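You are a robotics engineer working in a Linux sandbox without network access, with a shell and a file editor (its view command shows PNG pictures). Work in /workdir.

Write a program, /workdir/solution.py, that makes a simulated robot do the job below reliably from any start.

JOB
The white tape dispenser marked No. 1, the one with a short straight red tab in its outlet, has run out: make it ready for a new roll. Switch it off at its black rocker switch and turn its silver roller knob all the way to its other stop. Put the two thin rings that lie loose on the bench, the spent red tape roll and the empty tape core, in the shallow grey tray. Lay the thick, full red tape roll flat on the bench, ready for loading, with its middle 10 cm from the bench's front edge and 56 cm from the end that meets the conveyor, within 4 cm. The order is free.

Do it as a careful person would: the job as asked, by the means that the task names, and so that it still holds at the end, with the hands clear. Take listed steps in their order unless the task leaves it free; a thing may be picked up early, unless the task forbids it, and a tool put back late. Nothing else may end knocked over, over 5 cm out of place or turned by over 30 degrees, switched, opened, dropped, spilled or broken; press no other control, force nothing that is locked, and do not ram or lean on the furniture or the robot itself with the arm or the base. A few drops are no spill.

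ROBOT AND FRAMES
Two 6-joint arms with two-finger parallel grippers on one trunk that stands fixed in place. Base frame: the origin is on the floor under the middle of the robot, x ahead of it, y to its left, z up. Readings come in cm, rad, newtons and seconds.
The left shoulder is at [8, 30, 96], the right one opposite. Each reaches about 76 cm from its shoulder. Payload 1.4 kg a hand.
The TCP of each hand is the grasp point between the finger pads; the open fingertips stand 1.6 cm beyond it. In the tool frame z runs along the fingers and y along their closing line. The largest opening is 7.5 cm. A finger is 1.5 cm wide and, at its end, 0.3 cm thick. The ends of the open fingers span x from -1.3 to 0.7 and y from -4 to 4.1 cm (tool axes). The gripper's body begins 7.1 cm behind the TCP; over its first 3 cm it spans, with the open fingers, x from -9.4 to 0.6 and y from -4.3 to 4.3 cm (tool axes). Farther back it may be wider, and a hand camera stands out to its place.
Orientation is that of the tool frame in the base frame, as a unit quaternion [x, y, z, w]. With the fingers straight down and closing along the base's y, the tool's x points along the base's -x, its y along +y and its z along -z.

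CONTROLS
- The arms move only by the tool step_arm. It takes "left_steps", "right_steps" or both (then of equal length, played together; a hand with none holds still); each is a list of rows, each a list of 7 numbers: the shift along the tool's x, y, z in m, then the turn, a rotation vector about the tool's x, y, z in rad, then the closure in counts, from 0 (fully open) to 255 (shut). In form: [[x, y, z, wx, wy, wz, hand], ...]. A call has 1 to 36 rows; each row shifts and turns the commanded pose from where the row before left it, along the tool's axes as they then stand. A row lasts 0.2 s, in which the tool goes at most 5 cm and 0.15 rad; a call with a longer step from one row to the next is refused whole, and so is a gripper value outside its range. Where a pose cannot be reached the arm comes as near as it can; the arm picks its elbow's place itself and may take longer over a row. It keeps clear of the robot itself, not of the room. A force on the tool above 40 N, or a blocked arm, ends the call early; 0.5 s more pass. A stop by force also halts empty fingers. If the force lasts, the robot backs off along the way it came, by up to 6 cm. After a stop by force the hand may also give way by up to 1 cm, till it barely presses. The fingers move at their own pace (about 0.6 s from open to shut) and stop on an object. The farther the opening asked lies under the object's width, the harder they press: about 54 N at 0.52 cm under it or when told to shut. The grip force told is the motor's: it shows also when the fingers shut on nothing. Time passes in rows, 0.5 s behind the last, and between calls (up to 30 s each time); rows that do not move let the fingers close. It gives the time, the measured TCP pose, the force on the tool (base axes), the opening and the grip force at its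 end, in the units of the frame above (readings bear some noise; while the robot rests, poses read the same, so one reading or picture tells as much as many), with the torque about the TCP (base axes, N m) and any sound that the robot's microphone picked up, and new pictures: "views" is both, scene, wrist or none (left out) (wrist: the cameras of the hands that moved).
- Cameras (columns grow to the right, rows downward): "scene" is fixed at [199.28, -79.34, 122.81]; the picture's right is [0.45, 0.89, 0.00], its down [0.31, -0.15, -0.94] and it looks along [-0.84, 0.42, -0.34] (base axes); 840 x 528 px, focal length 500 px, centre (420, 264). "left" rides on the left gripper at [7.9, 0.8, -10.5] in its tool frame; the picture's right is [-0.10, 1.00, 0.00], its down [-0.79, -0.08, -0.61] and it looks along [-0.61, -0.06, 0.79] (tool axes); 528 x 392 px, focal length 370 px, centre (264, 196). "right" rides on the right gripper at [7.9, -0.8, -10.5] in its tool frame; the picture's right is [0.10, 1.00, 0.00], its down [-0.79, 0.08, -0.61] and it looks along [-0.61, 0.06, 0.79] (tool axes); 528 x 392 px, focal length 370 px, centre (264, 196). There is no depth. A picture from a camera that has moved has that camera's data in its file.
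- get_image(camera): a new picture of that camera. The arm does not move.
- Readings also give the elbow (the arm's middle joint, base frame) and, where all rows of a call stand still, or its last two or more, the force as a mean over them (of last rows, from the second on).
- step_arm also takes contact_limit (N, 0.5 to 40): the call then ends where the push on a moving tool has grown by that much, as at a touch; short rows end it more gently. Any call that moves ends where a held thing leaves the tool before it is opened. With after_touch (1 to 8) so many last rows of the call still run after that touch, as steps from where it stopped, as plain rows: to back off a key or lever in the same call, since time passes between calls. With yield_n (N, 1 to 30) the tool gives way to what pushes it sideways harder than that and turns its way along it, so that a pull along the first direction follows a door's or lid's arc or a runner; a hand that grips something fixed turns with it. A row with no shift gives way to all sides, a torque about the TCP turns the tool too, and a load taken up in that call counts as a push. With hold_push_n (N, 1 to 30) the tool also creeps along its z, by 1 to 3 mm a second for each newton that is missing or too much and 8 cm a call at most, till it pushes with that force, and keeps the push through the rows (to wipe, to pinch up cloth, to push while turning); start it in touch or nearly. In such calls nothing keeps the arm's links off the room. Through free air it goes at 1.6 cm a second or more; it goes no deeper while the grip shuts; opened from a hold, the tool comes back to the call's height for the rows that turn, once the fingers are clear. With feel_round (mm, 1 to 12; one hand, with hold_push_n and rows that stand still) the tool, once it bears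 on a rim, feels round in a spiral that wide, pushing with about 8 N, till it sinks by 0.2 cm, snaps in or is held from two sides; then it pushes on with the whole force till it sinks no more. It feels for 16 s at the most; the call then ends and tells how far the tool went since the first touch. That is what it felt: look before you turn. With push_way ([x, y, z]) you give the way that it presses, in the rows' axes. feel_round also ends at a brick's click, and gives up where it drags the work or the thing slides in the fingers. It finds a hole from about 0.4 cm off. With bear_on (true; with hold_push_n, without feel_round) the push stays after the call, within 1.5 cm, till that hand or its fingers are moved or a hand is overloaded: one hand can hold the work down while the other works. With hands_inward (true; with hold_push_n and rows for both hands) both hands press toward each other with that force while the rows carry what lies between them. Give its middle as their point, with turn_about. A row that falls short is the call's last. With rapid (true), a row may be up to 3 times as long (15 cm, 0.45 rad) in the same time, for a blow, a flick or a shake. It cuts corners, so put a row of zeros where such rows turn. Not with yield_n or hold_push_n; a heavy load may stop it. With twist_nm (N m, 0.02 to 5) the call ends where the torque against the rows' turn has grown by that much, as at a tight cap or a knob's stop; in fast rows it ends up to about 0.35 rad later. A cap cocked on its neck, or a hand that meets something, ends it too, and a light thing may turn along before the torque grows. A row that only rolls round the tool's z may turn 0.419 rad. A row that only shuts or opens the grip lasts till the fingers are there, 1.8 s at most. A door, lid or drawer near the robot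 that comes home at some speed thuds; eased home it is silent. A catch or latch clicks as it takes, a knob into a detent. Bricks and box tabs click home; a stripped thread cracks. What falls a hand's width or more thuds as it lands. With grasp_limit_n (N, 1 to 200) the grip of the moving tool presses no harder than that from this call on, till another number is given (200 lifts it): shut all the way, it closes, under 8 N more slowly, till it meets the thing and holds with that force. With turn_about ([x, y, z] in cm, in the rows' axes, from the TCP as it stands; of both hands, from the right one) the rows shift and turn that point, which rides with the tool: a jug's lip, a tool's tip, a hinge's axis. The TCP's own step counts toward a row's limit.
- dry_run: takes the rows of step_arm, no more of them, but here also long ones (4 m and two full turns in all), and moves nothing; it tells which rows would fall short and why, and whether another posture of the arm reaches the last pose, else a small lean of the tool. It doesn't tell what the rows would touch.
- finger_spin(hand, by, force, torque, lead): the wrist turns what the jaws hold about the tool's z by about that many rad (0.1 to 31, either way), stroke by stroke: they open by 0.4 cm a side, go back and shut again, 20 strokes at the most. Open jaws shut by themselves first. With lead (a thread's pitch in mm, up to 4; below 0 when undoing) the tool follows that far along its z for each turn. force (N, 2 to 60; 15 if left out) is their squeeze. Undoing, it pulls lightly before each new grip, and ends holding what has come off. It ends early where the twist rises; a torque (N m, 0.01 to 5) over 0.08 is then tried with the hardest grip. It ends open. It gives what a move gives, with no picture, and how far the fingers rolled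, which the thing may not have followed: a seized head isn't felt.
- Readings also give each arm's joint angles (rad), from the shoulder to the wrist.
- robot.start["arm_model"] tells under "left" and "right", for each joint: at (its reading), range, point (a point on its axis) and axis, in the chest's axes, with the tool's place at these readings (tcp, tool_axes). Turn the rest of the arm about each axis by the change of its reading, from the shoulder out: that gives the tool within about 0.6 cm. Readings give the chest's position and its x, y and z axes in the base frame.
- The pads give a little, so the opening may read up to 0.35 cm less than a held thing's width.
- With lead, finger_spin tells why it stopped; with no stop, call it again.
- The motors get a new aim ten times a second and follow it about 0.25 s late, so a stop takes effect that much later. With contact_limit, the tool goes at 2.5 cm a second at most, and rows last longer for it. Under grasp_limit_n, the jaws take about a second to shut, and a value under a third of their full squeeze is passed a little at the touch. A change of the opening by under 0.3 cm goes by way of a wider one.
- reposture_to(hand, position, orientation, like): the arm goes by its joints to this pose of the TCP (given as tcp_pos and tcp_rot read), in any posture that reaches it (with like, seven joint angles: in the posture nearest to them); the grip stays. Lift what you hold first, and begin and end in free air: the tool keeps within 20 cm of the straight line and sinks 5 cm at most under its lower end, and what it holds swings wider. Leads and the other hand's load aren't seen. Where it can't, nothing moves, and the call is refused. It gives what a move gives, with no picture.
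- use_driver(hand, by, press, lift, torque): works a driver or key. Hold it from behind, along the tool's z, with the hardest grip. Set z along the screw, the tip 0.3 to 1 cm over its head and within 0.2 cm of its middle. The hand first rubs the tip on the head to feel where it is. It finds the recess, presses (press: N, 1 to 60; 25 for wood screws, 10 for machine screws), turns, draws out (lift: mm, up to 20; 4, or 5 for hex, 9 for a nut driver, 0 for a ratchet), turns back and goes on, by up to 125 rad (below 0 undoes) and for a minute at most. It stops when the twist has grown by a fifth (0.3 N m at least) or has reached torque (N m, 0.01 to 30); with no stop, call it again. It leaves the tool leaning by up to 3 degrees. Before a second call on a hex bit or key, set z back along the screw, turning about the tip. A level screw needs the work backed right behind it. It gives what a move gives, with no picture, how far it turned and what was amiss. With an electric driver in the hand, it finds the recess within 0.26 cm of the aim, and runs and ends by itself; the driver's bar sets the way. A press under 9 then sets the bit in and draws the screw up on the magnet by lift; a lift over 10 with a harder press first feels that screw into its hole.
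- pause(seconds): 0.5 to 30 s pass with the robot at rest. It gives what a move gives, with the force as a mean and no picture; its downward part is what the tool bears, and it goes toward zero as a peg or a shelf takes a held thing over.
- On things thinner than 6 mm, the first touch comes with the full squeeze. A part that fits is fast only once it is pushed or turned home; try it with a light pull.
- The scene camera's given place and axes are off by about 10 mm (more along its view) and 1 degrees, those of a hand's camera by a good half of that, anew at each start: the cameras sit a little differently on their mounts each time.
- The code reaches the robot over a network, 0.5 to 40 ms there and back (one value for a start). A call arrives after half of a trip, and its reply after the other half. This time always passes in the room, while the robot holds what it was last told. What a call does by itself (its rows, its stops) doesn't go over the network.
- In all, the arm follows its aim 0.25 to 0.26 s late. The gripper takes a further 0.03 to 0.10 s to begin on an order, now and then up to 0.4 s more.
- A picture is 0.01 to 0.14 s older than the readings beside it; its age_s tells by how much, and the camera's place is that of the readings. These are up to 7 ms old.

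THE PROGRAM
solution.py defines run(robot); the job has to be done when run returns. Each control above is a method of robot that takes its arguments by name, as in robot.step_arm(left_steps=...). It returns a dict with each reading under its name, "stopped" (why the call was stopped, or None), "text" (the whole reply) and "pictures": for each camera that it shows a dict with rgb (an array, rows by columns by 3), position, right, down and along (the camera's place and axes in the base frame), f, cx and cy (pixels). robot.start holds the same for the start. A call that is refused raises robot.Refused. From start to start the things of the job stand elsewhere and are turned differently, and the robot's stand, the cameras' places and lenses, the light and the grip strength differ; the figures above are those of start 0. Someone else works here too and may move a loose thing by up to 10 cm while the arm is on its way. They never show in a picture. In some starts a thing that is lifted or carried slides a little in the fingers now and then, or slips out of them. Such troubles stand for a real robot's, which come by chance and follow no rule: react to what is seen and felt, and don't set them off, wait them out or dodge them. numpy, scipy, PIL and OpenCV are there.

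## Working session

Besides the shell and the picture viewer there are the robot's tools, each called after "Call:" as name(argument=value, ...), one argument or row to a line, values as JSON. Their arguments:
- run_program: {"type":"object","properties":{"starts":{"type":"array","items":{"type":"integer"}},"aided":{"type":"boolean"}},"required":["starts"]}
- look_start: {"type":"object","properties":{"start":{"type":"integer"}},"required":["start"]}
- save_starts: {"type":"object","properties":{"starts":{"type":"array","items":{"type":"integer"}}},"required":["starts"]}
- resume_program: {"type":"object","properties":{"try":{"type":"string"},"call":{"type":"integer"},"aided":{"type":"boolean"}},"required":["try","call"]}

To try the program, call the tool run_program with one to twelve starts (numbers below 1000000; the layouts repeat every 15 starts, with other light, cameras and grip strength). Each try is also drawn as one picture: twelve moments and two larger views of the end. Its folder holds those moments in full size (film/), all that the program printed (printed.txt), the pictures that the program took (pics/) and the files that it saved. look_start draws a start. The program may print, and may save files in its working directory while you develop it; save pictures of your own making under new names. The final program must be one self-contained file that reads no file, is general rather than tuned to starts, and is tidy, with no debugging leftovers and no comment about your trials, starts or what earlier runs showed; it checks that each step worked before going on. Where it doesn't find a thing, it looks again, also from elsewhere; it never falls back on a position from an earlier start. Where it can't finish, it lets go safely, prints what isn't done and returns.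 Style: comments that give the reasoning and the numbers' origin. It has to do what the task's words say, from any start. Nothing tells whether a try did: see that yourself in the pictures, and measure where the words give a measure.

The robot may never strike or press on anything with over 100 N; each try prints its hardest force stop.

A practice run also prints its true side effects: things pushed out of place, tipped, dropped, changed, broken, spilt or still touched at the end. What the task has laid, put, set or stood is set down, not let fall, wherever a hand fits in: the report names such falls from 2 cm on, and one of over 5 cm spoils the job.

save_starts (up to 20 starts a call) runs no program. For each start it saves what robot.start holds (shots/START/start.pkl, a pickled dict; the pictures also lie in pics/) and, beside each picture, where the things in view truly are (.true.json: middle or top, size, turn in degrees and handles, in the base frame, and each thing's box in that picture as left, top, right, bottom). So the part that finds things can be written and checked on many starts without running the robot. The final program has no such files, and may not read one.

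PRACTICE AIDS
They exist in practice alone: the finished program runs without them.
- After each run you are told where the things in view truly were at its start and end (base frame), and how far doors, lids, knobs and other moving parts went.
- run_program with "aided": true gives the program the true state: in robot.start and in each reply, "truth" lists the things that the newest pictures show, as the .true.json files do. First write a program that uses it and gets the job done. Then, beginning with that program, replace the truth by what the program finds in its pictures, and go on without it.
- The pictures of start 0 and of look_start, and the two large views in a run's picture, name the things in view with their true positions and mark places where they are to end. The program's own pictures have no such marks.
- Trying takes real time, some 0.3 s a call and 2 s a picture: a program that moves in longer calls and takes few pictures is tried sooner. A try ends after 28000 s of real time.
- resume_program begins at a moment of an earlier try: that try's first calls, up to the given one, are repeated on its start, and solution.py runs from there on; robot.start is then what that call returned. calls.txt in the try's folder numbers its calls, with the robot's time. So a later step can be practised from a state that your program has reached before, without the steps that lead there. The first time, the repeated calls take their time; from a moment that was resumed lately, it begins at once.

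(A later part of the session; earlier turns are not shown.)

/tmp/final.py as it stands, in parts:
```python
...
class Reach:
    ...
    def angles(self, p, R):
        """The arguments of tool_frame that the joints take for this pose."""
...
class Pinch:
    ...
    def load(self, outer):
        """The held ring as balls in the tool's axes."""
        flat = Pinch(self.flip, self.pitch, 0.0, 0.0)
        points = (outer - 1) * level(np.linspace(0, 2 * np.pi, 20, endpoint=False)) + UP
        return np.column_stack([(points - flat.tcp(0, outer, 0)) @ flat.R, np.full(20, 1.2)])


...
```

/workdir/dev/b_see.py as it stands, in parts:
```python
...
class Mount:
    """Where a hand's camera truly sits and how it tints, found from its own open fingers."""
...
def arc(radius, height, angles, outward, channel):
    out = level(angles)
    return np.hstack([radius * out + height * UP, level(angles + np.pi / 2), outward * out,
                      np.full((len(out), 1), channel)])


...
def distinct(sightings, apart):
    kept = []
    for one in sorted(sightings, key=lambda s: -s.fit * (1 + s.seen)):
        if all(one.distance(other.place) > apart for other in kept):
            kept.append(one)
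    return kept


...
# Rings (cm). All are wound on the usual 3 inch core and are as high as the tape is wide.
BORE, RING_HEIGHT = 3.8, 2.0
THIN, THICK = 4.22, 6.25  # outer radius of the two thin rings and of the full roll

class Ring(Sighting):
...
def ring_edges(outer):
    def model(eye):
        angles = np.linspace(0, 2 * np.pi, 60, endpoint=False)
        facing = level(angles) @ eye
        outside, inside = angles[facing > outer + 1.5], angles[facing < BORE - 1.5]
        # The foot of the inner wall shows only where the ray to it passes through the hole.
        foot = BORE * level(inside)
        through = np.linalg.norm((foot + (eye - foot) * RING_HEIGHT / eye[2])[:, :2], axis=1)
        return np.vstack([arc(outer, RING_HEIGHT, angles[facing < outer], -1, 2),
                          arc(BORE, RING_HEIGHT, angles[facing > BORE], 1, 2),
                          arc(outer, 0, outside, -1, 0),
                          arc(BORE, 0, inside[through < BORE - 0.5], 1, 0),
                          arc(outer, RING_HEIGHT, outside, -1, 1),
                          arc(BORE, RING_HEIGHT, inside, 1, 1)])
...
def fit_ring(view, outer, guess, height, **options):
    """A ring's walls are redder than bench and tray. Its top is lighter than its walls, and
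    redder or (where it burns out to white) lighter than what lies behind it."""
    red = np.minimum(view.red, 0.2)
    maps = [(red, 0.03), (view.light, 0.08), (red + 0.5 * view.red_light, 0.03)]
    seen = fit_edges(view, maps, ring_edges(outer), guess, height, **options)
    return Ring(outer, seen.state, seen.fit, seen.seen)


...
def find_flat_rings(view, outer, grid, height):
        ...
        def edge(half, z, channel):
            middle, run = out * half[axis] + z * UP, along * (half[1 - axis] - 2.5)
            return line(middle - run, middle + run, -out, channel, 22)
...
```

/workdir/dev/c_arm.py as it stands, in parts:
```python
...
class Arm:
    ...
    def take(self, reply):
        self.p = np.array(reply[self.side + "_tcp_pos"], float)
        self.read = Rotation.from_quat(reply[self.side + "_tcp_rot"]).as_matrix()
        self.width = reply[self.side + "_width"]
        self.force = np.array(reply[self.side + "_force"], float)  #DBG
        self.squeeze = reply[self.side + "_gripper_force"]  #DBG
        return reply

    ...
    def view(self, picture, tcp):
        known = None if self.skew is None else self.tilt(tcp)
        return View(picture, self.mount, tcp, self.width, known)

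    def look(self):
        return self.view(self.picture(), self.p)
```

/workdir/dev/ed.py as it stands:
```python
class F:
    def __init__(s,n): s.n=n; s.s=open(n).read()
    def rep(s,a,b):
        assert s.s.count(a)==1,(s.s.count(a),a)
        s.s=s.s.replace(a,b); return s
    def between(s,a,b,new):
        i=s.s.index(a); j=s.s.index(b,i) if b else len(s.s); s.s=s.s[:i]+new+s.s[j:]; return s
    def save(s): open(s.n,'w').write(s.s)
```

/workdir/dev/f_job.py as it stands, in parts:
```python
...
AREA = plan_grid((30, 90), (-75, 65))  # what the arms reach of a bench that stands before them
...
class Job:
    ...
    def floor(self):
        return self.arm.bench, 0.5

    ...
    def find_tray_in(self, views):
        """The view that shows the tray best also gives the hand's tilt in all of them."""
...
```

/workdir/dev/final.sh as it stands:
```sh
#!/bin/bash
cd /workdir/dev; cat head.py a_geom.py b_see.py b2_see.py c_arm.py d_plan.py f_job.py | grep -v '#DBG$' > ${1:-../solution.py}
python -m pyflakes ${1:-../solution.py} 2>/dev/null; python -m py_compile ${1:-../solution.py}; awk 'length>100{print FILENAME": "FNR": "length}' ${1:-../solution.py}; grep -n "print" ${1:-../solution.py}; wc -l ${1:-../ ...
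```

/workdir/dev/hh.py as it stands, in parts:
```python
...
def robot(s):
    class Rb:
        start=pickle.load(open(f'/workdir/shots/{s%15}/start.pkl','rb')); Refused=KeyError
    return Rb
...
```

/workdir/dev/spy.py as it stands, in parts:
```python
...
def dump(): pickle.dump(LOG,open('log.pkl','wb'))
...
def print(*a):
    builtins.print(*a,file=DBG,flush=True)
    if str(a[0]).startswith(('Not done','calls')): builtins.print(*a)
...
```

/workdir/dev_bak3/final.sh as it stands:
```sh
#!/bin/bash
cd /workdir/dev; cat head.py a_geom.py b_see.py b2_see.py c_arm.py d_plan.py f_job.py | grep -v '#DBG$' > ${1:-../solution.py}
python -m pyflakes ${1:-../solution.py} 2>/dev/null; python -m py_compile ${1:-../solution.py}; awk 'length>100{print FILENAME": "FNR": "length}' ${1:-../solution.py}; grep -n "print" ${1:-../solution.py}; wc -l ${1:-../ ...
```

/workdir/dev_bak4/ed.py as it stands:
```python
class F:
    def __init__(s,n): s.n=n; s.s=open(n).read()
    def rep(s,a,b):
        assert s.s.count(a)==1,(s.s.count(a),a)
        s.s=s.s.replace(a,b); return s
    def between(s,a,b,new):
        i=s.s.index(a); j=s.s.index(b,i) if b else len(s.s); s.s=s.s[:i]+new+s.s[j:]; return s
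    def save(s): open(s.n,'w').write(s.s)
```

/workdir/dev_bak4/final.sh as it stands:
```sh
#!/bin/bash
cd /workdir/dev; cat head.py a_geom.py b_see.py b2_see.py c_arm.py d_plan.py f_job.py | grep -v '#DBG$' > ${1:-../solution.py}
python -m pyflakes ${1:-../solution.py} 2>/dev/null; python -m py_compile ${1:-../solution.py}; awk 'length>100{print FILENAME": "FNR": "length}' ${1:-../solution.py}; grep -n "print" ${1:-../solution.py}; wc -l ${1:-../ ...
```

```bash
cd /workdir/dev; cat t22.py; cat > t47.py <<'E'
# finder regression: saved lookouts and logged drop runs
from hh import *
import io,contextlib,sys
from multiprocessing import Pool
def one(item):
    s,side,ds=item
    J=Job(robot(s)); A=J.arm=J.left
    A.mount=Mount(side,[d['pictures'][side] for d in ds])
    def V(d): A.take(d); return A.view(d['pictures'][side],A.p)
    vs=[V(d) for d in ds]
    with contextlib.redirect_stdout(io.StringIO()):
        ok=J.find_tray_in(vs); f=[]
        for v in vs:
            v.tray=J.tray; f+=find_flat_rings(v,THICK,AREA,J.floor())
    return s,[(np.round(r.place,1).tolist(),round(r.fit,2)) for r in distinct(f,3.5)]
if __name__=='__main__':
    out=[o for o in pickle.load(open('/tmp/look.pkl','rb')) if o[1]=='left']
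    with Pool(2) as p: R=p.map(one,out)
    pickle.dump(R,open(sys.argv[1],'wb'))
E
export OMP_NUM_THREADS=1 OPENBLAS_NUM_THREADS=1; time python t47.py /tmp/old.pkl
cat > /tmp/e.py <<'E'
from ed import F
F('b_see.py').rep('''BORE, RING_HEIGHT = 3.8, 2.0
''','''BORE, CORE, RING_HEIGHT = 3.8, 4.1, 2.0  # the white core's inner and outer radius, its height
''').rep('''        return np.vstack([arc(outer, RING_HEIGHT, angles[facing < outer], -1, 2),
                          arc(BORE, RING_HEIGHT, angles[facing > BORE], 1, 2),
''','''        # On the full roll's top the step from core to tape is plainer than the bore's near edge.
        near, channel = (CORE, 3) if outer == THICK else (BORE, 2)
        return np.vstack([arc(outer, RING_HEIGHT, angles[facing < outer], -1, 2),
                          arc(near, RING_HEIGHT, angles[facing > BORE], 1, channel),
''').rep('''(red + 0.5 * view.red_light, 0.03)]''','''(red + 0.5 * view.red_light, 0.03), (view.red, 0.03)]''').save()
E
PYTHONPATH=. python /tmp/e.py; python t47.py /tmp/new.pkl; python - <<'E'
import pickle
for (s,a),(_,b) in zip(pickle.load(open('/tmp/old.pkl','rb')),pickle.load(open('/tmp/new.pkl','rb'))): print(s,a,'->',b)
E
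```

```text
from hh import *
import sys
from multiprocessing import Pool
def one(a):
    run,lo,hi=a
    J,V,ds=replay(run); out=[]; ims=[]
    for d,T in ds:
        i=int(''.join(c for c in d['tag'] if c.isdigit()))
        if d['left_width']<7.3 or d['left_tcp_pos'][2]<94 or not lo<=i<=hi: continue
        v=V(d); v.tray=J.tray; items=[]; t0=time.time()
        for outer,names in ((THIN,('spent tape roll','empty tape core')),(THICK,('tape roll',))):
            for r in find_leaning_rings(v,outer,AREA,(78.2,.5)):
                c=r.at([0,0,1]); n=min(names,key=lambda n:np.linalg.norm(c-T[n]['centre']))
                e=np.linalg.norm(c-T[n]['centre']); a=np.degrees(np.linalg.norm(r.lean)); ta=min(T[n]['tilt'],180-T[n]['tilt'])
                items.append((r,ring_edges(outer)))
                if ta>3 or e>2 or a>5: out.append(f"{run} {d['tag']} {n[:5]} err {e:.1f} lean {a:.0f}/{ta} {r.fit:.2f}/{r.seen:.2f} {time.time()-t0:.1f}s"+(' BAD '+str(c) if e>2 or abs(a-ta)>10 else ''))
        ims.append(overlay(v,items,d['tag']))
    return out,ims
if __name__=='__main__':
    res=Pool(2).map(one,[('016_start19',30,47),('016_start19',210,228),('016_start16',30,37),('016_start16',168,177),('016_start16',245,284),('015_start19',30,40),('014_start19',30,40)])
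    print('\n'.join(sum([r[0] for r in res],[]))); sheet(res[0][1],4,s=.75)
25 [([62.9, 31.5, 78.7], np.float64(0.98))] -> [([63.3, 31.3, 78.6], np.float64(0.94))]
31 [([54.0, 39.4, 78.7], np.float64(0.89))] -> [([54.0, 39.3, 78.6], np.float64(0.91))]
32 [([54.6, 40.6, 78.8], np.float64(0.81))] -> [([54.6, 40.4, 78.8], np.float64(0.9))]
34 [([58.6, 27.9, 78.7], np.float64(0.91))] -> [([59.6, 27.9, 78.5], np.float64(0.95))]
19 [([59.3, 27.8, 78.5], np.float64(0.96))] -> [([59.8, 28.0, 78.4], np.float64(0.99))]
16 [([54.0, 39.3, 78.7], np.float64(0.93))] -> [([54.0, 39.2, 78.4], np.float64(0.94))]
17 [([54.6, 40.7, 78.8], np.float64(0.95))] -> [([54.6, 40.5, 78.9], np.float64(0.98))]
20 [([55.7, 35.0, 78.8], np.float64(0.9))] -> [([55.8, 34.9, 78.6], np.float64(0.9))]
36 [([55.1, 32.7, 79.0], np.float64(0.93))] -> [([55.0, 32.5, 78.9], np.float64(0.98))]
40 [([62.1, 31.6, 79.0], np.float64(0.98))] -> [([62.7, 31.6, 78.8], np.float64(0.99))]
49 [([59.0, 27.6, 78.7], np.float64(0.98))] -> [([59.7, 27.7, 78.6], np.float64(0.97))]
53 [([61.6, 38.3, 78.7], np.float64(0.98))] -> [([62.2, 38.4, 78.6], np.float64(1.0))]
57 [([58.7, 35.0, 78.8], np.float64(0.98))] -> [([59.0, 35.1, 78.7], np.float64(0.93))]
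60 [([56.7, 29.3, 78.7], np.float64(0.96))] -> [([56.9, 29.3, 78.6], np.float64(0.98))]
61 [([53.8, 39.1, 78.7], np.float64(0.97))] -> [([54.1, 39.2, 78.2], np.float64(0.96))]
62 [([54.9, 40.7, 78.9], np.float64(0.98))] -> [([54.8, 40.6, 78.8], np.float64(1.0))]
63 [([54.4, 30.4, 78.5], np.float64(0.95))] -> [([54.4, 30.4, 78.3], np.float64(0.96))]
64 [([59.5, 27.1, 78.7], np.float64(0.96))] -> [([59.8, 27.7, 78.3], np.float64(0.96))]
65 [([55.4, 34.9, 78.9], np.float64(0.95))] -> [([55.3, 34.8, 78.7], np.float64(0.97))]
66 [([55.1, 32.5, 78.9], np.float64(0.95))] -> [([55.0, 32.3, 78.9], np.float64(0.97))]
67 [([56.3, 33.5, 78.7], np.float64(0.93))] -> [([57.0, 33.5, 78.5], np.float64(0.93))]
68 [([62.1, 37.6, 78.8], np.float64(0.99))] -> [([62.8, 37.8, 78.7], np.float64(0.99))]
69 [([58.3, 41.9, 78.5], np.float64(0.85))] -> [([58.6, 41.8, 78.5], np.float64(0.89))]
70 [([62.3, 31.8, 78.5], np.float64(0.94))] -> [([63.2, 32.0, 78.2], np.float64(0.89))]
71 [([52.7, 27.4, 78.8], np.float64(0.95))] -> [([52.7, 27.2, 78.5], np.float64(0.98))]
real	1m52.761s
user	3m37.214s
sys	0m0.428s
```

```bash
cd /workdir/dev; export OMP_NUM_THREADS=1 OPENBLAS_NUM_THREADS=1; timeout 280 python t22.py | grep -E "tape |BAD" > /tmp/new.txt; cp b_see.py /tmp/b_see_new.py; cp ../dev_bak4/b_see.py b_see.py; timeout 280 python t22.py | grep -E "tape |BAD" > /tmp/old.txt; cp /tmp/b_see_new.py b_see.py; echo OLD; cat /tmp/old.txt; echo NEW; cat /tmp/new.txt; grep -c CORE b_see.py
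```

```text
OLD
016_start19 212lay_ tape  err 2.1 lean 15/14 0.88/0.76 4.3s BAD [63.23  8.01 80.63]
016_start19 214lay_ tape  err 1.3 lean 16/14 0.88/1.00 4.0s
016_start19 216lay_ tape  err 0.9 lean 16/14 0.89/1.00 5.5s
016_start19 218lay_ tape  err 1.0 lean 16/14 0.88/1.00 4.2s
016_start19 223lay_ tape  err 0.4 lean 14/14 1.00/0.53 4.9s
016_start16 172lay_ tape  err 0.8 lean 16/16 0.95/0.54 4.3s
016_start16 174lay_ tape  err 0.9 lean 16/16 0.91/0.92 4.4s
016_start16 251lay_ empty err 2.2 lean 0/0 0.95/1.00 2.1s BAD [72.8   9.92 78.44]
016_start16 253lay_ empty err 2.0 lean 0/0 1.00/0.72 2.2s BAD [72.41 10.41 78.78]
016_start16 255lay_ tape  err 1.2 lean 23/23 0.74/0.95 3.5s
016_start16 281lay_ tape  err 1.2 lean 26/27 0.75/1.00 6.2s
016_start16 283lay_ tape  err 1.2 lean 27/27 0.88/1.00 7.7s
NEW
016_start19 212lay_ tape  err 2.0 lean 15/14 0.91/0.76 2.9s
016_start19 214lay_ tape  err 1.3 lean 16/14 0.88/1.00 4.0s
016_start19 216lay_ tape  err 0.9 lean 16/14 0.88/1.00 4.6s
016_start19 218lay_ tape  err 1.0 lean 16/14 0.88/1.00 4.1s
016_start19 223lay_ tape  err 0.5 lean 14/14 0.94/0.53 3.7s
016_start16 172lay_ tape  err 0.8 lean 16/16 0.96/0.55 4.7s
016_start16 174lay_ tape  err 0.9 lean 16/16 0.90/0.92 4.2s
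016_start16 251lay_ empty err 2.2 lean 0/0 0.95/1.00 1.6s BAD [72.8   9.92 78.44]
016_start16 253lay_ empty err 2.0 lean 0/0 1.00/0.72 1.9s BAD [72.41 10.41 78.78]
016_start16 255lay_ tape  err 1.1 lean 24/23 0.81/0.95 4.0s
016_start16 281lay_ tape  err 1.2 lean 26/27 0.80/1.00 5.4s
016_start16 283lay_ tape  err 1.2 lean 27/27 0.86/1.00 6.5s
2
```

```bash
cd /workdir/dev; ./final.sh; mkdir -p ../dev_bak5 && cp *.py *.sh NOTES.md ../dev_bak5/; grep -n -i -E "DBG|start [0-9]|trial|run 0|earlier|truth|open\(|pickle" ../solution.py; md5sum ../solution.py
```

```text
1752:            print(f"Not done: {name} ({trouble}).")
1752 ../solution.py
372:            trial = Sighting(state)
373:            return np.sum((view.project(trial.at(points[found]), trial.tilt) - targets) * normal, 1)
3a0023a70d99488b4b8875a581970e1e  ../solution.py
```

Call:
run_program(
  starts=[200,201,202,203,204,205,206,207,208,209],
)

```text
start 200: the program ran to its end; ended at 285 s after 184 calls; force stops 1, the hardest at 40 N; side effects: none; picture: runs/027_start200/film.png
truly, at the start (base frame, cm): first dispenser roller knob middle [50.8, -20.3, 94.6], turned to 70.0 degrees (shut -70.0, open 70.0); spent tape roll middle [53.0, -3.4, 79.0], turned 73.0 degrees; waste tray middle [65.0, 14.0, 80.5], turned -90.0 degrees; empty tape core middle [65.0, -4.0, 79.0], turned -90.0 degrees; tape roll middle [55.6, 33.9, 79.0], turned 88.0 degrees; bench dispenser corner top [103.0, -7.0, 78.0], turned -90.0 degrees; tape tab middle [46.1, -20.9, 85.9], its own corners [[43.0, -20.3, 85.6], [43.3, -22.3, 85.6], [49.2, -21.5, 86.0], [48.9, -19.5, 86.0]], 100% lying open; short tape strip middle [47.5, -34.9, 78.8], its own corners [[55.5, -32.9, 74.6], [55.7, -34.9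, 74.6], [51.0, -35.5, 86.0], [50.8, -33.5, 86.0]], 56% lying open; second dispenser roller knob middle [52.6, -34.3, 94.6], turned to 70.0 degrees (shut -70.0, open 70.0); first tape dispenser middle [58.3, -20.9, 85.7], turned -82.0 degrees; second tape dispenser middle [60.1, -34.9, 85.7], turned -82.0 degrees; first dispenser mode switch middle [64.8, -24.3, 93.9], turned to -7.0 degrees (shut -7.0, open 7.0); cable clip box middle [76.5, 35.4, 86.4], turned -89.0 degrees; second dispenser mode switch middle [66.6, -38.3, 93.9], turned to -7.0 degrees (shut -7.0, open 7.0); first dispenser reel hub middle [66.5, -18.8, 91.0], turned to 0.0 degrees (shut 0.0, open 360.0); cloudy plastic tub middle [76.5, 35.5, 83.5], turned -90.0 degrees
truly, at the end (base frame, cm): first dispenser power switch middle [51.2, -26.1, 93.9], turned to -7.0 degrees (shut -7.0, open 7.0); first dispenser roller knob middle [50.8, -20.3, 94.6], turned to -70.0 degrees (shut -70.0, open 70.0); spent tape roll middle [60.1, 14.7, 79.4], turned 101.0 degrees; waste tray middle [65.4, 14.1, 80.5], turned -90.0 degrees; empty tape core middle [70.0, 14.7, 79.4], turned -51.0 degrees; tape roll middle [58.6, -3.3, 79.0], turned 94.0 degrees; bench dispenser corner top [103.0, -7.0, 78.0], turned -90.0 degrees; second dispenser roller knob middle [52.6, -34.3, 94.6], turned to 70.0 degrees (shut -70.0, open 70.0); tape tab middle [46.1, -20.9, 85.9], its own corners [[43.0, -20.3, 85.6], [43.3, -22.3, 85.6], [49.2, -21.5, 86.0], [48.9, -19.5, 86.0]], 100% lying open; first dispenser feed key middle [53.7, -25.7, 93.6], slid to -0.0 (shut 0.0, open 0.2); first dispenser tab length key middle [55.6, -25.5, 93.6], slid to -0.0 (shut 0.0, open 0.2); second dispenser feed key middle [55.5, -39.7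, 93.6], slid to -0.0 (shut 0.0, open 0.2); first dispenser short length key middle [57.5, -25.2, 93.6], slid to -0.0 (shut 0.0, open 0.2); short tape strip middle [47.5, -34.9, 78.8], its own corners [[55.5, -32.9, 74.6], [55.7, -34.9, 74.6], [51.0, -35.5, 86.0], [50.8, -33.5, 86.0]], 56% lying open; second dispenser tab length key middle [57.4, -39.5, 93.6], slid to -0.0 (shut 0.0, open 0.2); first dispenser long length key middle [59.4, -25.0, 93.6], slid to -0.0 (shut 0.0, open 0.2)
truly, parts that move: first dispenser roller knob turns from -70 (shut) to 70 (open) degrees: 70 at the start, -70 to 70 on the way, -70 at the end; second dispenser roller knob turns from -70 (shut) to 70 (open) degrees: 70 at the start, 70 to 70 on the way, 70 at the end; first dispenser mode switch turns from -7 (shut) to 7 (open) degrees: -7 at the start, -7 to -7 on the way, -7 at the end; second dispenser mode switch turns from -7 (shut) to 7 (open) degrees: -7 at the start, -7 to -7 on the way, -7 at the end; first dispenser reel hub turns from 0 (shut) to 360 (open) degrees: 0 at the start, 0 to 0 on the way, 0 at the end; second dispenser reel hub turns from 0 (shut) to 360 (open) degrees: 0.1 at the start, 0.1 to 0.1 on the way, 0.1 at the end; first dispenser power switch turns from -7 (shut) to 7 (open) degrees: 7 at the start, -7 to 7 on the way, -7 at the end; first dispenser feed key slides from 0 (shut) to 2 (open) mm: -0 at the start, -0 to -0 on the way, -0 at the end

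start 201: the program ran to its end; ended at 337 s after 211 calls; force stops 0; side effects: none; picture: runs/027_start201/film.png
truly, at the start (base frame, cm): first dispenser roller knob middle [50.8, -20.3, 94.6], turned to 70.0 degrees (shut -70.0, open 70.0); spent tape roll middle [54.5, -4.0, 79.0], turned -90.0 degrees; waste tray middle [65.0, 14.0, 80.5], turned -90.0 degrees; empty tape core middle [65.0, -4.0, 79.0], turned -90.0 degrees; tape roll middle [54.6, 33.6, 79.0], turned 173.0 degrees; bench dispenser corner top [103.0, -7.0, 78.0], turned -90.0 degrees; short tape strip middle [47.5, -34.9, 78.8], its own corners [[55.5, -32.9, 74.6], [55.7, -34.9, 74.6], [51.0, -35.5, 86.0], [50.8, -33.5, 86.0]], 56% lying open; second dispenser roller knob middle [52.6, -34.3, 94.6], turned to 70.0 degrees (shut -70.0, open 70.0); first tape dispenser middle [58.3, -20.9, 85.7], turned -82.0 degrees; tape scrap middle [50.1, -49.6, 78.0], its own corners [[48.4, -49.1, 78.0], [48.9, -51.0, 78.0], [51.9, -50.1, 78.0], [51.3, -48.2, 78.0]], 100% lying open; second tape dispenser middle [60.1, -34.9, 85.7], turned -82.0 degrees; tape scrap middle [50.2, -52.1, 77.8], its own corners [[48.8, -51.7, 77.0], [48.8, -53.7, 77.3], [52.4, -52.4, 78.0], [51.7, -50.5, 78.0]], 100% lying open; first dispenser mode switch middle [64.8, -24.3, 93.9], turned to -7.0 degrees (shut -7.0, open 7.0); cable clip box middle [76.5, 35.4, 86.4], turned -89.0 degrees; second dispenser mode switch middle [66.6, -38.3, 93.9], turned to -7.0 degrees (shut -7.0, open 7.0); cloudy plastic tub middle [76.5, 35.5, 83.5], turned -90.0 degrees
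truly, at the end (base frame, cm): first dispenser power switch middle [51.2, -26.0, 93.9], turned to -7.0 degrees (shut -7.0, open 7.0); first dispenser roller knob middle [50.8, -20.3, 94.6], turned to -70.0 degrees (shut -70.0, open 70.0); spent tape roll middle [60.7, 14.1, 79.4], turned -45.0 degrees; waste tray middle [65.2, 14.1, 80.5], turned -90.0 degrees; empty tape core middle [71.6, 17.5, 79.4], turned -72.0 degrees; tape roll middle [58.8, -2.9, 79.0], turned -163.0 degrees; bench dispenser corner top [103.0, -7.0, 78.0], turned -90.0 degrees; second dispenser roller knob middle [52.6, -34.3, 94.6], turned to 70.0 degrees (shut -70.0, open 70.0); tape tab middle [46.1, -20.9, 85.9], its own corners [[43.0, -20.3, 85.6], [43.3, -22.3, 85.6], [49.2, -21.5, 86.0], [48.9, -19.5, 86.0]], 100% lying open; first dispenser feed key middle [53.7, -25.7, 93.6], slid to -0.0 (shut 0.0, open 0.2); first dispenser tab length key middle [55.6, -25.5, 93.6], slid to -0.0 (shut 0.0, open 0.2); second dispenser feed key middle [55.5, -39.7, 93.6], slid to -0.0 (shut 0.0, open 0.2); first dispenser short length key middle [57.5, -25.2, 93.6], slid to -0.0 (shut 0.0, open 0.2); short tape strip middle [47.5, -34.9, 78.8], its own corners [[55.5, -32.9, 74.6], [55.7, -34.9, 74.6], [51.0, -35.5, 86.0], [50.8, -33.5, 86.0]], 56% lying open; second dispenser tab length key middle [57.4, -39.5, 93.6], slid to -0.0 (shut 0.0, open 0.2); first dispenser long length key middle [59.4, -25.0, 93.6], slid to -0.0 (shut 0.0, open 0.2)
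truly, parts that move: first dispenser roller knob turns from -70 (shut) to 70 (open) degrees: 70 at the start, -70 to 70 on the way, -70 at the end; second dispenser roller knob turns from -70 (shut) to 70 (open) degrees: 70 at the start, 70 to 70 on the way, 70 at the end; first dispenser mode switch turns from -7 (shut) to 7 (open) degrees: -7 at the start, -7 to -7 on the way, -7 at the end; second dispenser mode switch turns from -7 (shut) to 7 (open) degrees: -7 at the start, -7 to -7 on the way, -7 at the end; first dispenser power switch turns from -7 (shut) to 7 (open) degrees: 7 at the start, -7 to 7 on the way, -7 at the end; first dispenser feed key slides from 0 (shut) to 2 (open) mm: -0 at the start, -0 to -0 on the way, -0 at the end; second dispenser power switch turns from -7 (shut) to 7 (open) degrees: 7 at the start, 7 to 7 on the way, 7 at the end; first dispenser tab length key slides from 0 (shut) to 2 (open) mm: -0 at the start, -0 to -0 on the way, -0 at the end

start 202: the program ran to its end; ended at 302 s after 191 calls; force stops 0; side effects: none; picture: runs/027_start202/film.png
truly, at the start (base frame, cm): first dispenser power switch middle [51.2, -31.1, 93.9], turned to 7.0 degrees (shut -7.0, open 7.0); first dispenser roller knob middle [50.8, -25.3, 94.6], turned to 70.0 degrees (shut -70.0, open 70.0); spent tape roll middle [53.0, -9.1, 79.0], turned -10.0 degrees; waste tray middle [65.0, 9.0, 80.5], turned -90.0 degrees; empty tape core middle [65.0, -9.0, 79.0], turned -90.0 degrees; tape roll middle [56.7, 31.2, 79.0], turned -175.0 degrees; bench dispenser corner top [103.0, -12.0, 78.0], turned -90.0 degrees; tape tab middle [46.1, -25.9, 85.9], its own corners [[43.0, -25.3, 85.6], [43.3, -27.3, 85.6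], [49.2, -26.5, 86.0], [48.9, -24.5, 86.0]], 100% lying open; short tape strip middle [47.5, -39.9, 78.8], its own corners [[55.5, -37.9, 74.6], [55.7, -39.9, 74.6], [51.0, -40.5, 86.0], [50.8, -38.5, 86.0]], 56% lying open; second dispenser roller knob middle [52.6, -39.3, 94.6], turned to 70.0 degrees (shut -70.0, open 70.0); second dispenser power switch middle [53.0, -45.1, 93.9], turned to 7.0 degrees (shut -7.0, open 7.0); first tape dispenser middle [58.3, -25.9, 85.7], turned -82.0 degrees; tape scrap middle [50.5, -49.9, 78.0], its own corners [[48.3, -48.5, 78.1], [47.9, -50.2, 78.1], [52.7, -51.3, 78.0], [53.1, -49.5, 78.0]], 100% lying open; second tape dispenser middle [60.1, -39.9, 85.7], turned -82.0 degrees; first dispenser mode switch middle [64.8, -29.3, 93.9], turned to -7.0 degrees (shut -7.0, open 7.0); first dispenser reel hub middle [66.5, -23.8, 91.0], turned to 0.0 degrees (shut 0.0, open 360.0)
truly, at the end (base frame, cm): first dispenser power switch middle [51.2, -31.1, 93.9], turned to -7.0 degrees (shut -7.0, open 7.0); first dispenser roller knob middle [50.8, -25.3, 94.6], turned to -70.0 degrees (shut -70.0, open 70.0); spent tape roll middle [64.3, 12.2, 79.4], turned -21.0 degrees; waste tray middle [65.1, 8.9, 80.5], turned -90.0 degrees; empty tape core middle [69.0, 4.7, 79.4], turned -107.0 degrees; tape roll middle [59.4, -10.0, 79.0], turned 136.0 degrees; bench dispenser corner top [103.0, -12.0, 78.0], turned -90.0 degrees; tape tab middle [46.1, -25.9, 85.9], its own corners [[43.0, -25.3, 85.6], [43.3, -27.3, 85.6], [49.2, -26.5, 86.0], [48.9, -24.5, 86.0]], 100% lying open; first dispenser feed key middle [53.7, -30.7, 93.6], slid to -0.0 (shut 0.0, open 0.2); second dispenser roller knob middle [52.6, -39.3, 94.6], turned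 to 70.0 degrees (shut -70.0, open 70.0); first dispenser tab length key middle [55.6, -30.5, 93.6], slid to -0.0 (shut 0.0, open 0.2); second dispenser power switch middle [53.0, -45.1, 93.9], turned to 7.0 degrees (shut -7.0, open 7.0); first dispenser short length key middle [57.5, -30.2, 93.6], slid to -0.0 (shut 0.0, open 0.2); short tape strip middle [47.5, -39.9, 78.8], its own corners [[55.5, -37.9, 74.6], [55.7, -39.9, 74.6], [51.0, -40.5, 86.0], [50.8, -38.5, 86.0]], 56% lying open; first dispenser long length key middle [59.4, -30.0, 93.6], slid to -0.0 (shut 0.0, open 0.2); first tape dispenser middle [58.3, -25.9, 85.7], turned -82.0 degrees
truly, parts that move: first dispenser power switch turns from -7 (shut) to 7 (open) degrees: 7 at the start, -7 to 7 on the way, -7 at the end; first dispenser roller knob turns from -70 (shut) to 70 (open) degrees: 70 at the start, -70 to 70 on the way, -70 at the end; second dispenser roller knob turns from -70 (shut) to 70 (open) degrees: 70 at the start, 70 to 70 on the way, 70 at the end; second dispenser power switch turns from -7 (shut) to 7 (open) degrees: 7 at the start, 7 to 7 on the way, 7 at the end; first dispenser mode switch turns from -7 (shut) to 7 (open) degrees: -7 at the start, -7 to -7 on the way, -7 at the end; first dispenser reel hub turns from 0 (shut) to 360 (open) degrees: 0 at the start, 0 to 0 on the way, 0 at the end; first dispenser feed key slides from 0 (shut) to 2 (open) mm: -0 at the start, -0 to -0 on the way, -0 at the end; first dispenser tab length key slides from 0 (shut) to 2 (open) mm: -0 at the start, -0 to -0 on the way, -0 at the end

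start 203: the program ran to its end; ended at 331 s after 210 calls; force stops 0; side effects: none; picture: runs/027_start203/film.png
truly, at the start (base frame, cm): first dispenser power switch middle [56.2, -21.1, 93.9], turned to 7.0 degrees (shut -7.0, open 7.0); first dispenser roller knob middle [55.8, -15.3, 94.6], turned to 70.0 degrees (shut -70.0, open 70.0); spent tape roll middle [58.7, 1.7, 79.0], turned -77.0 degrees; waste tray middle [72.9, 18.6, 80.5], turned 92.0 degrees; empty tape core middle [70.0, 1.0, 79.0], turned -90.0 degrees; tape roll middle [63.0, 37.0, 79.0], turned -90.0 degrees; short tape strip middle [52.5, -29.9, 78.8], its own corners [[60.5, -27.9, 74.6], [60.7, -29.9, 74.6], [56.0, -30.5, 86.0], [55.8, -28.5, 86.0]], 56% lying open; second dispenser roller knob middle [57.6, -29.3, 94.6], turned to 70.0 degrees (shut -70.0, open 70.0); second dispenser power switch middle [58.0, -35.1, 93.9], turned to 7.0 degrees (shut -7.0, open 7.0); first dispenser feed key middle [58.7, -20.7, 93.6], slid to -0.0 (shut 0.0, open 0.2); tape scrap middle [55.1, -44.6, 78.0], its own corners [[53.4, -44.1, 78.0], [53.9, -46.0, 78.0], [56.9, -45.1, 78.0], [56.3, -43.2, 78.0]], 100% lying open; tape scrap middle [55.2, -47.1, 77.8], its own corners [[53.8, -46.7, 77.0], [53.8, -48.7, 77.3], [57.4, -47.4, 78.0], [56.7, -45.5, 78.0]], 100% lying open; second tape dispenser middle [65.1, -29.9, 85.7], turned -82.0 degrees; first tape dispenser middle [63.3, -15.9, 85.7], turned -82.0 degrees; first dispenser mode switch middle [69.8, -19.3, 93.9], turned to -7.0 degrees (shut -7.0, open 7.0); second dispenser mode switch middle [71.6, -33.3, 93.9], turned to -7.0 degrees (shut -7.0, open 7.0)
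truly, at the end (base frame, cm): first dispenser power switch middle [56.2, -21.0, 93.9], turned to -7.0 degrees (shut -7.0, open 7.0); first dispenser roller knob middle [55.8, -15.2, 94.6], turned to -69.9 degrees (shut -70.0, open 70.0); spent tape roll middle [73.0, 21.3, 79.4], turned -77.0 degrees; waste tray middle [73.0, 18.4, 80.5], turned 92.0 degrees; empty tape core middle [76.5, 13.7, 79.4], turned -125.0 degrees; tape roll middle [63.9, 0.0, 79.0], turned -105.0 degrees; bench dispenser corner top [108.0, -2.0, 78.0], turned -90.0 degrees; second dispenser roller knob middle [57.6, -29.3, 94.6], turned to 70.0 degrees (shut -70.0, open 70.0); second dispenser power switch middle [58.0, -35.1, 93.9], turned to 7.0 degrees (shut -7.0, open 7.0); tape tab middle [51.1, -15.8, 85.9], its own corners [[48.0, -15.2, 85.6], [48.3, -17.2, 85.6], [54.2, -16.4, 86.0], [53.9, -14.4, 86.0]], 100% lying open; first dispenser feed key middle [58.7, -20.7, 93.6], slid to -0.0 (shut 0.0, open 0.2); second dispenser feed key middle [60.5, -34.7, 93.6], slid to -0.0 (shut 0.0, open 0.2); short tape strip middle [52.5, -29.9, 78.8], its own corners [[60.5, -27.9, 74.6], [60.7, -29.9, 74.6], [56.0, -30.5, 86.0], [55.8, -28.5, 86.0]], 56% lying open; first dispenser tab length key middle [60.6, -20.4, 93.6], slid to -0.0 (shut 0.0, open 0.2); second dispenser tab length key middle [62.4, -34.5, 93.6], slid to -0.0 (shut 0.0, open 0.2); first dispenser short length key middle [62.4, -20.2, 93.6], slid to -0.0 (shut 0.0, open 0.2)
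truly, parts that move: first dispenser power switch turns from -7 (shut) to 7 (open) degrees: 7 at the start, -7 to 7 on the way, -7 at the end; first dispenser roller knob turns from -70 (shut) to 70 (open) degrees: 70 at the start, -70 to 70 on the way, -69.9 at the end; second dispenser roller knob turns from -70 (shut) to 70 (open) degrees: 70 at the start, 70 to 70 on the way, 70 at the end; second dispenser power switch turns from -7 (shut) to 7 (open) degrees: 7 at the start, 7 to 7 on the way, 7 at the end; first dispenser feed key slides from 0 (shut) to 2 (open) mm: -0 at the start, -0 to -0 on the way, -0 at the end; first dispenser mode switch turns from -7 (shut) to 7 (open) degrees: -7 at the start, -7 to -7 on the way, -7 at the end; second dispenser mode switch turns from -7 (shut) to 7 (open) degrees: -7 at the start, -7 to -7 on the way, -7 at the end; second dispenser feed key slides from 0 (shut) to 2 (open) mm: -0 at the start, -0 to -0 on the way, -0 at the end

start 204: the program ran to its end; ended at 295 s after 183 calls; force stops 0; side effects: none; picture: runs/027_start204/film.png
truly, at the start (base frame, cm): first dispenser power switch middle [51.2, -21.1, 93.9], turned to 7.0 degrees (shut -7.0, open 7.0); first dispenser roller knob middle [50.8, -15.3, 94.6], turned to 70.0 degrees (shut -70.0, open 70.0); spent tape roll middle [53.1, 0.8, 79.0], turned 77.0 degrees; waste tray middle [65.0, 19.0, 80.5], turned -90.0 degrees; empty tape core middle [65.0, 1.0, 79.0], turned -90.0 degrees; tape roll middle [58.4, 41.3, 79.0], turned 84.0 degrees; bench dispenser corner top [103.0, -2.0, 78.0], turned -90.0 degrees; short tape strip middle [47.5, -29.9, 78.8], its own corners [[55.5, -27.9, 74.6], [55.7, -29.9, 74.6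], [51.0, -30.5, 86.0], [50.8, -28.5, 86.0]], 56% lying open; second dispenser roller knob middle [52.6, -29.3, 94.6], turned to 70.0 degrees (shut -70.0, open 70.0); second dispenser power switch middle [53.0, -35.1, 93.9], turned to 7.0 degrees (shut -7.0, open 7.0); tape scrap middle [49.1, -50.6, 78.0], its own corners [[47.2, -49.7, 78.3], [47.1, -51.3, 78.2], [51.1, -51.4, 78.0], [51.2, -49.8, 78.0]], 100% lying open; second tape dispenser middle [60.1, -29.9, 85.7], turned -82.0 degrees; first tape dispenser middle [58.3, -15.9, 85.7], turned -82.0 degrees; tape scrap middle [60.7, -47.3, 78.1], its own corners [[57.3, -45.3, 78.0], [56.7, -47.4, 78.0], [64.1, -49.3, 78.0], [64.6, -47.2, 78.0]], 100% lying open; first dispenser mode switch middle [64.8, -19.3, 93.9], turned to -7.0 degrees (shut -7.0, open 7.0); second dispenser mode switch middle [66.6, -33.3, 93.9], turned to -7.0 degrees (shut -7.0, open 7.0)
truly, at the end (base frame, cm): first dispenser power switch middle [51.2, -21.1, 93.9], turned to -7.0 degrees (shut -7.0, open 7.0); first dispenser roller knob middle [50.8, -15.3, 94.6], turned to -69.9 degrees (shut -70.0, open 70.0); spent tape roll middle [61.1, 19.0, 79.4], turned 114.0 degrees; waste tray middle [65.4, 18.8, 80.5], turned -90.0 degrees; empty tape core middle [71.1, 22.8, 79.4], turned -35.0 degrees; tape roll middle [59.2, 0.2, 79.0], turned 28.0 degrees; bench dispenser corner top [103.0, -2.0, 78.0], turned -90.0 degrees; second dispenser roller knob middle [52.6, -29.3, 94.6], turned to 70.0 degrees (shut -70.0, open 70.0); second dispenser power switch middle [53.0, -35.1, 93.9], turned to 7.0 degrees (shut -7.0, open 7.0); tape tab middle [46.1, -15.9, 85.9], its own corners [[43.0, -15.3, 85.6], [43.3, -17.3, 85.6], [49.2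, -16.5, 86.0], [48.9, -14.5, 86.0]], 100% lying open; first dispenser feed key middle [53.7, -20.7, 93.6], slid to -0.0 (shut 0.0, open 0.2); second dispenser feed key middle [55.5, -34.7, 93.6], slid to -0.0 (shut 0.0, open 0.2); first dispenser tab length key middle [55.6, -20.5, 93.6], slid to -0.0 (shut 0.0, open 0.2); short tape strip middle [47.5, -29.9, 78.8], its own corners [[55.5, -27.9, 74.6], [55.7, -29.9, 74.6], [51.0, -30.5, 86.0], [50.8, -28.5, 86.0]], 56% lying open; second dispenser tab length key middle [57.4, -34.5, 93.6], slid to -0.0 (shut 0.0, open 0.2); first dispenser short length key middle [57.5, -20.2, 93.6], slid to -0.0 (shut 0.0, open 0.2)
truly, parts that move: first dispenser power switch turns from -7 (shut) to 7 (open) degrees: 7 at the start, -7 to 7 on the way, -7 at the end; first dispenser roller knob turns from -70 (shut) to 70 (open) degrees: 70 at the start, -69.9 to 70 on the way, -69.9 at the end; second dispenser roller knob turns from -70 (shut) to 70 (open) degrees: 70 at the start, 70 to 70 on the way, 70 at the end; second dispenser power switch turns from -7 (shut) to 7 (open) degrees: 7 at the start, 7 to 7 on the way, 7 at the end; first dispenser mode switch turns from -7 (shut) to 7 (open) degrees: -7 at the start, -7 to -7 on the way, -7 at the end; second dispenser mode switch turns from -7 (shut) to 7 (open) degrees: -7 at the start, -7 to -7 on the way, -7 at the end; first dispenser feed key slides from 0 (shut) to 2 (open) mm: -0 at the start, -0 to -0 on the way, -0 at the end; second dispenser feed key slides from 0 (shut) to 2 (open) mm: -0 at the start, -0 to -0 on the way, -0 at the end

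start 205: the program ran to its end; ended at 371 s after 226 calls; force stops 0; side effects: none; picture: runs/027_start205/film.png
truly, at the start (base frame, cm): first dispenser power switch middle [56.2, -31.1, 93.9], turned to 7.0 degrees (shut -7.0, open 7.0); first dispenser roller knob middle [55.8, -25.3, 94.6], turned to 70.0 degrees (shut -70.0, open 70.0); spent tape roll middle [59.2, -10.7, 79.0], turned 179.0 degrees; waste tray middle [70.0, 9.0, 80.5], turned -90.0 degrees; empty tape core middle [70.4, -8.1, 79.0], turned -78.0 degrees; tape roll middle [63.2, 32.7, 79.0], turned -180.0 degrees; tape tab middle [51.1, -25.9, 85.9], its own corners [[48.0, -25.3, 85.6], [48.3, -27.3, 85.6], [54.2, -26.5, 86.0], [53.9, -24.5, 86.0]], 100% lying open; short tape strip middle [52.5, -39.9, 78.8], its own corners [[60.5, -37.9, 74.6], [60.7, -39.9, 74.6], [56.0, -40.5, 86.0], [55.8, -38.5, 86.0]], 56% lying open; second dispenser roller knob middle [57.6, -39.3, 94.6], turned to 70.0 degrees (shut -70.0, open 70.0); second dispenser power switch middle [58.0, -45.1, 93.9], turned to 7.0 degrees (shut -7.0, open 7.0); first tape dispenser middle [63.3, -25.9, 85.7], turned -82.0 degrees; tape scrap middle [55.5, -49.9, 78.0], its own corners [[53.3, -48.5, 78.1], [52.9, -50.2, 78.1], [57.7, -51.3, 78.0], [58.1, -49.5, 78.0]], 100% lying open; second tape dispenser middle [65.1, -39.9, 85.7], turned -82.0 degrees; first dispenser reel hub middle [71.5, -23.8, 91.0], turned to 0.0 degrees (shut 0.0, open 360.0); second dispenser reel hub middle [73.3, -37.8, 91.0], turned to 0.1 degrees (shut 0.0, open 360.0); cable clip box middle [81.5, 30.4, 86.4], turned -89.0 degrees
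truly, at the end (base frame, cm): first dispenser power switch middle [56.2, -31.0, 93.9], turned to -7.0 degrees (shut -7.0, open 7.0); first dispenser roller knob middle [55.8, -25.3, 94.6], turned to -70.0 degrees (shut -70.0, open 70.0); spent tape roll middle [69.1, 13.8, 79.4], turned -171.0 degrees; waste tray middle [70.0, 9.1, 80.5], turned -90.0 degrees; empty tape core middle [62.7, 5.9, 79.4], turned -114.0 degrees; tape roll middle [62.9, -7.7, 79.0], turned 109.0 degrees; tape tab middle [51.1, -25.9, 85.9], its own corners [[48.0, -25.3, 85.6], [48.3, -27.3, 85.6], [54.2, -26.5, 86.0], [53.9, -24.5, 86.0]], 100% lying open; second dispenser roller knob middle [57.6, -39.3, 94.6], turned to 70.0 degrees (shut -70.0, open 70.0); first dispenser feed key middle [58.7, -30.7, 93.6], slid to -0.0 (shut 0.0, open 0.2); first dispenser tab length key middle [60.6, -30.5, 93.6], slid to -0.0 (shut 0.0, open 0.2); second dispenser power switch middle [58.0, -45.1, 93.9], turned to 7.0 degrees (shut -7.0, open 7.0); short tape strip middle [52.5, -39.9, 78.8], its own corners [[60.5, -37.9, 74.6], [60.7, -39.9, 74.6], [56.0, -40.5, 86.0], [55.8, -38.5, 86.0]], 56% lying open; first dispenser short length key middle [62.5, -30.2, 93.6], slid to -0.0 (shut 0.0, open 0.2); second dispenser feed key middle [60.5, -44.7, 93.6], slid to -0.0 (shut 0.0, open 0.2); first dispenser long length key middle [64.4, -30.0, 93.6], slid to -0.0 (shut 0.0, open 0.2); second dispenser tab length key middle [62.4, -44.5, 93.6], slid to -0.0 (shut 0.0, open 0.2)
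truly, parts that move: first dispenser power switch turns from -7 (shut) to 7 (open) degrees: 7 at the start, -7 to 7 on the way, -7 at the end; first dispenser roller knob turns from -70 (shut) to 70 (open) degrees: 70 at the start, -70 to 70 on the way, -70 at the end; second dispenser roller knob turns from -70 (shut) to 70 (open) degrees: 70 at the start, 70 to 70 on the way, 70 at the end; second dispenser power switch turns from -7 (shut) to 7 (open) degrees: 7 at the start, 7 to 7 on the way, 7 at the end; first dispenser reel hub turns from 0 (shut) to 360 (open) degrees: 0 at the start, 0 to 0 on the way, 0 at the end; second dispenser reel hub turns from 0 (shut) to 360 (open) degrees: 0.1 at the start, 0.1 to 0.1 on the way, 0.1 at the end; first dispenser feed key slides from 0 (shut) to 2 (open) mm: -0 at the start, -0 to -0 on the way, -0 at the end; first dispenser tab length key slides from 0 (shut) to 2 (open) mm: -0 at the start, -0 to -0 on the way, -0 at the end

start 206: the program ran to its end; ended at 301 s after 187 calls; force stops 0; side effects: none; picture: runs/027_start206/film.png
truly, at the start (base frame, cm): first dispenser roller knob middle [45.8, -25.3, 94.6], turned to 70.0 degrees (shut -70.0, open 70.0); spent tape roll middle [49.8, -9.5, 79.0], turned -8.0 degrees; waste tray middle [60.0, 9.0, 80.5], turned -90.0 degrees; empty tape core middle [60.0, -9.0, 79.0], turned -90.0 degrees; tape roll middle [52.3, 26.9, 79.0], turned 86.0 degrees; bench dispenser corner top [98.0, -12.0, 78.0], turned -90.0 degrees; tape tab middle [41.1, -25.9, 85.9], its own corners [[38.0, -25.3, 85.6], [38.3, -27.3, 85.6], [44.2, -26.5, 86.0], [43.9, -24.5, 86.0]], 100% lying open; short tape strip middle [42.5, -39.9, 78.8], its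 own corners [[50.5, -37.9, 74.6], [50.7, -39.9, 74.6], [46.0, -40.5, 86.0], [45.8, -38.5, 86.0]], 56% lying open; second dispenser roller knob middle [47.6, -39.3, 94.6], turned to 70.0 degrees (shut -70.0, open 70.0); first tape dispenser middle [53.3, -25.9, 85.7], turned -82.0 degrees; tape scrap middle [45.5, -49.9, 78.0], its own corners [[43.3, -48.5, 78.1], [42.9, -50.2, 78.1], [47.7, -51.3, 78.0], [48.1, -49.5, 78.0]], 100% lying open; second tape dispenser middle [55.1, -39.9, 85.7], turned -82.0 degrees; first dispenser mode switch middle [59.8, -29.3, 93.9], turned to -7.0 degrees (shut -7.0, open 7.0); first dispenser reel hub middle [61.5, -23.8, 91.0], turned to 0.0 degrees (shut 0.0, open 360.0); cable clip box middle [71.5, 30.4, 86.4], turned -89.0 degrees; cable clip box middle [71.5, 30.6, 83.2], turned -91.0 degrees
truly, at the end (base frame, cm): first dispenser power switch middle [46.2, -31.0, 93.9], turned to -7.0 degrees (shut -7.0, open 7.0); first dispenser roller knob middle [45.8, -25.3, 94.6], turned to -70.0 degrees (shut -70.0, open 70.0); spent tape roll middle [54.6, 8.0, 79.4], turned 35.0 degrees; waste tray middle [59.9, 9.1, 80.5], turned -90.0 degrees; empty tape core middle [63.7, 8.4, 79.4], turned -46.0 degrees; tape roll middle [54.1, -9.6, 79.0], turned 88.0 degrees; bench dispenser corner top [98.0, -12.0, 78.0], turned -90.0 degrees; tape tab middle [41.1, -25.9, 85.9], its own corners [[38.0, -25.3, 85.6], [38.3, -27.3, 85.6], [44.2, -26.5, 86.0], [43.9, -24.5, 86.0]], 100% lying open; first dispenser feed key middle [48.7, -30.7, 93.6], slid to -0.0 (shut 0.0, open 0.2); second dispenser roller knob middle [47.6, -39.3, 94.6], turned to 70.0 degrees (shut -70.0, open 70.0); first dispenser tab length key middle [50.6,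 -30.5, 93.6], slid to -0.0 (shut 0.0, open 0.2); first dispenser short length key middle [52.5, -30.2, 93.6], slid to -0.0 (shut 0.0, open 0.2); second dispenser power switch middle [48.0, -45.1, 93.9], turned to 7.0 degrees (shut -7.0, open 7.0); first dispenser long length key middle [54.4, -30.0, 93.6], slid to -0.0 (shut 0.0, open 0.2); second dispenser feed key middle [50.5, -44.7, 93.6], slid to -0.0 (shut 0.0, open 0.2); short tape strip middle [42.5, -39.9, 78.8], its own corners [[50.5, -37.9, 74.6], [50.7, -39.9, 74.6], [46.0, -40.5, 86.0], [45.8, -38.5, 86.0]], 56% lying open
truly, parts that move: first dispenser roller knob turns from -70 (shut) to 70 (open) degrees: 70 at the start, -70 to 70 on the way, -70 at the end; second dispenser roller knob turns from -70 (shut) to 70 (open) degrees: 70 at the start, 70 to 70 on the way, 70 at the end; first dispenser mode switch turns from -7 (shut) to 7 (open) degrees: -7 at the start, -7 to -7 on the way, -7 at the end; first dispenser reel hub turns from 0 (shut) to 360 (open) degrees: 0 at the start, 0 to 0 on the way, 0 at the end; first dispenser power switch turns from -7 (shut) to 7 (open) degrees: 7 at the start, -7 to 7 on the way, -7 at the end; first dispenser feed key slides from 0 (shut) to 2 (open) mm: -0 at the start, -0 to -0 on the way, -0 at the end; first dispenser tab length key slides from 0 (shut) to 2 (open) mm: -0 at the start, -0 to -0 on the way, -0 at the end; second dispenser power switch turns from -7 (shut) to 7 (open) degrees: 7 at the start, 7 to 7 on the way, 7 at the end

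start 207: the program ran to its end; ended at 287 s after 188 calls; force stops 0; side effects: none; picture: runs/027_start207/film.png
truly, at the start (base frame, cm): first dispenser roller knob middle [50.8, -20.3, 94.6], turned to 70.0 degrees (shut -70.0, open 70.0); spent tape roll middle [54.5, -4.0, 79.0], turned -90.0 degrees; waste tray middle [65.0, 14.0, 80.5], turned -90.0 degrees; empty tape core middle [64.8, -1.8, 79.0], turned 4.0 degrees; tape roll middle [58.8, 34.2, 79.0], turned 94.0 degrees; bench dispenser corner top [103.0, -7.0, 78.0], turned -90.0 degrees; short tape strip middle [47.5, -34.9, 78.8], its own corners [[55.5, -32.9, 74.6], [55.7, -34.9, 74.6], [51.0, -35.5, 86.0], [50.8, -33.5, 86.0]], 56% lying open; second dispenser roller knob middle [52.6, -34.3, 94.6], turned to 70.0 degrees (shut -70.0, open 70.0); tape scrap middle [50.5, -44.9, 78.0], its own corners [[48.3, -43.5, 78.1], [47.9, -45.2, 78.1], [52.7, -46.3, 78.0], [53.1, -44.5, 78.0]], 100% lying open; first tape dispenser middle [58.3, -20.9, 85.7], turned -82.0 degrees; second tape dispenser middle [60.1, -34.9, 85.7], turned -82.0 degrees; first dispenser mode switch middle [64.8, -24.3, 93.9], turned to -7.0 degrees (shut -7.0, open 7.0); second dispenser mode switch middle [66.6, -38.3, 93.9], turned to -7.0 degrees (shut -7.0, open 7.0); cable clip box middle [76.5, 35.4, 86.4], turned -89.0 degrees; first dispenser reel hub middle [66.5, -18.8, 91.0], turned to 0.0 degrees (shut 0.0, open 360.0); cloudy plastic tub middle [76.5, 35.5, 83.5], turned -90.0 degrees
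truly, at the end (base frame, cm): first dispenser power switch middle [51.2, -26.1, 93.9], turned to -7.0 degrees (shut -7.0, open 7.0); first dispenser roller knob middle [50.8, -20.3, 94.6], turned to -70.0 degrees (shut -70.0, open 70.0); spent tape roll middle [61.6, 13.1, 79.4], turned -40.0 degrees; waste tray middle [65.8, 13.5, 80.5], turned -89.0 degrees; empty tape core middle [72.2, 16.5, 79.4], turned -7.0 degrees; tape roll middle [59.1, -3.1, 79.0], turned 57.0 degrees; bench dispenser corner top [103.0, -7.0, 78.0], turned -90.0 degrees; second dispenser roller knob middle [52.6, -34.3, 94.6], turned to 70.0 degrees (shut -70.0, open 70.0); tape tab middle [46.1, -20.9, 85.9], its own corners [[43.0, -20.3, 85.6], [43.3, -22.3, 85.6], [49.2, -21.5, 86.0], [48.9, -19.5, 86.0]], 100% lying open; first dispenser feed key middle [53.7, -25.7, 93.6], slid to -0.0 (shut 0.0, open 0.2); second dispenser power switch middle [53.0, -40.1, 93.9], turned to 7.0 degrees (shut -7.0, open 7.0); first dispenser tab length key middle [55.6, -25.5, 93.6], slid to -0.0 (shut 0.0, open 0.2); second dispenser feed key middle [55.5, -39.7, 93.6], slid to -0.0 (shut 0.0, open 0.2); first dispenser short length key middle [57.5, -25.2, 93.6], slid to -0.0 (shut 0.0, open 0.2); short tape strip middle [47.5, -34.9, 78.8], its own corners [[55.5, -32.9, 74.6], [55.7, -34.9, 74.6], [51.0, -35.5, 86.0], [50.8, -33.5, 86.0]], 56% lying open; second dispenser tab length key middle [57.4, -39.5, 93.6], slid to -0.0 (shut 0.0, open 0.2)
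truly, parts that move: first dispenser roller knob turns from -70 (shut) to 70 (open) degrees: 70 at the start, -70 to 70 on the way, -70 at the end; second dispenser roller knob turns from -70 (shut) to 70 (open) degrees: 70 at the start, 70 to 70 on the way, 70 at the end; first dispenser mode switch turns from -7 (shut) to 7 (open) degrees: -7 at the start, -7 to -7 on the way, -7 at the end; second dispenser mode switch turns from -7 (shut) to 7 (open) degrees: -7 at the start, -7 to -7 on the way, -7 at the end; first dispenser reel hub turns from 0 (shut) to 360 (open) degrees: 0 at the start, 0 to 0 on the way, 0 at the end; first dispenser power switch turns from -7 (shut) to 7 (open) degrees: 7 at the start, -7 to 7 on the way, -7 at the end; first dispenser feed key slides from 0 (shut) to 2 (open) mm: -0 at the start, -0 to -0 on the way, -0 at the end; second dispenser power switch turns from -7 (shut) to 7 (open) degrees: 7 at the start, 7 to 7 on the way, 7 at the end

start 208: the program ran to its end; ended at 370 s after 231 calls; force stops 0; side effects: none; picture: runs/027_start208/film.png
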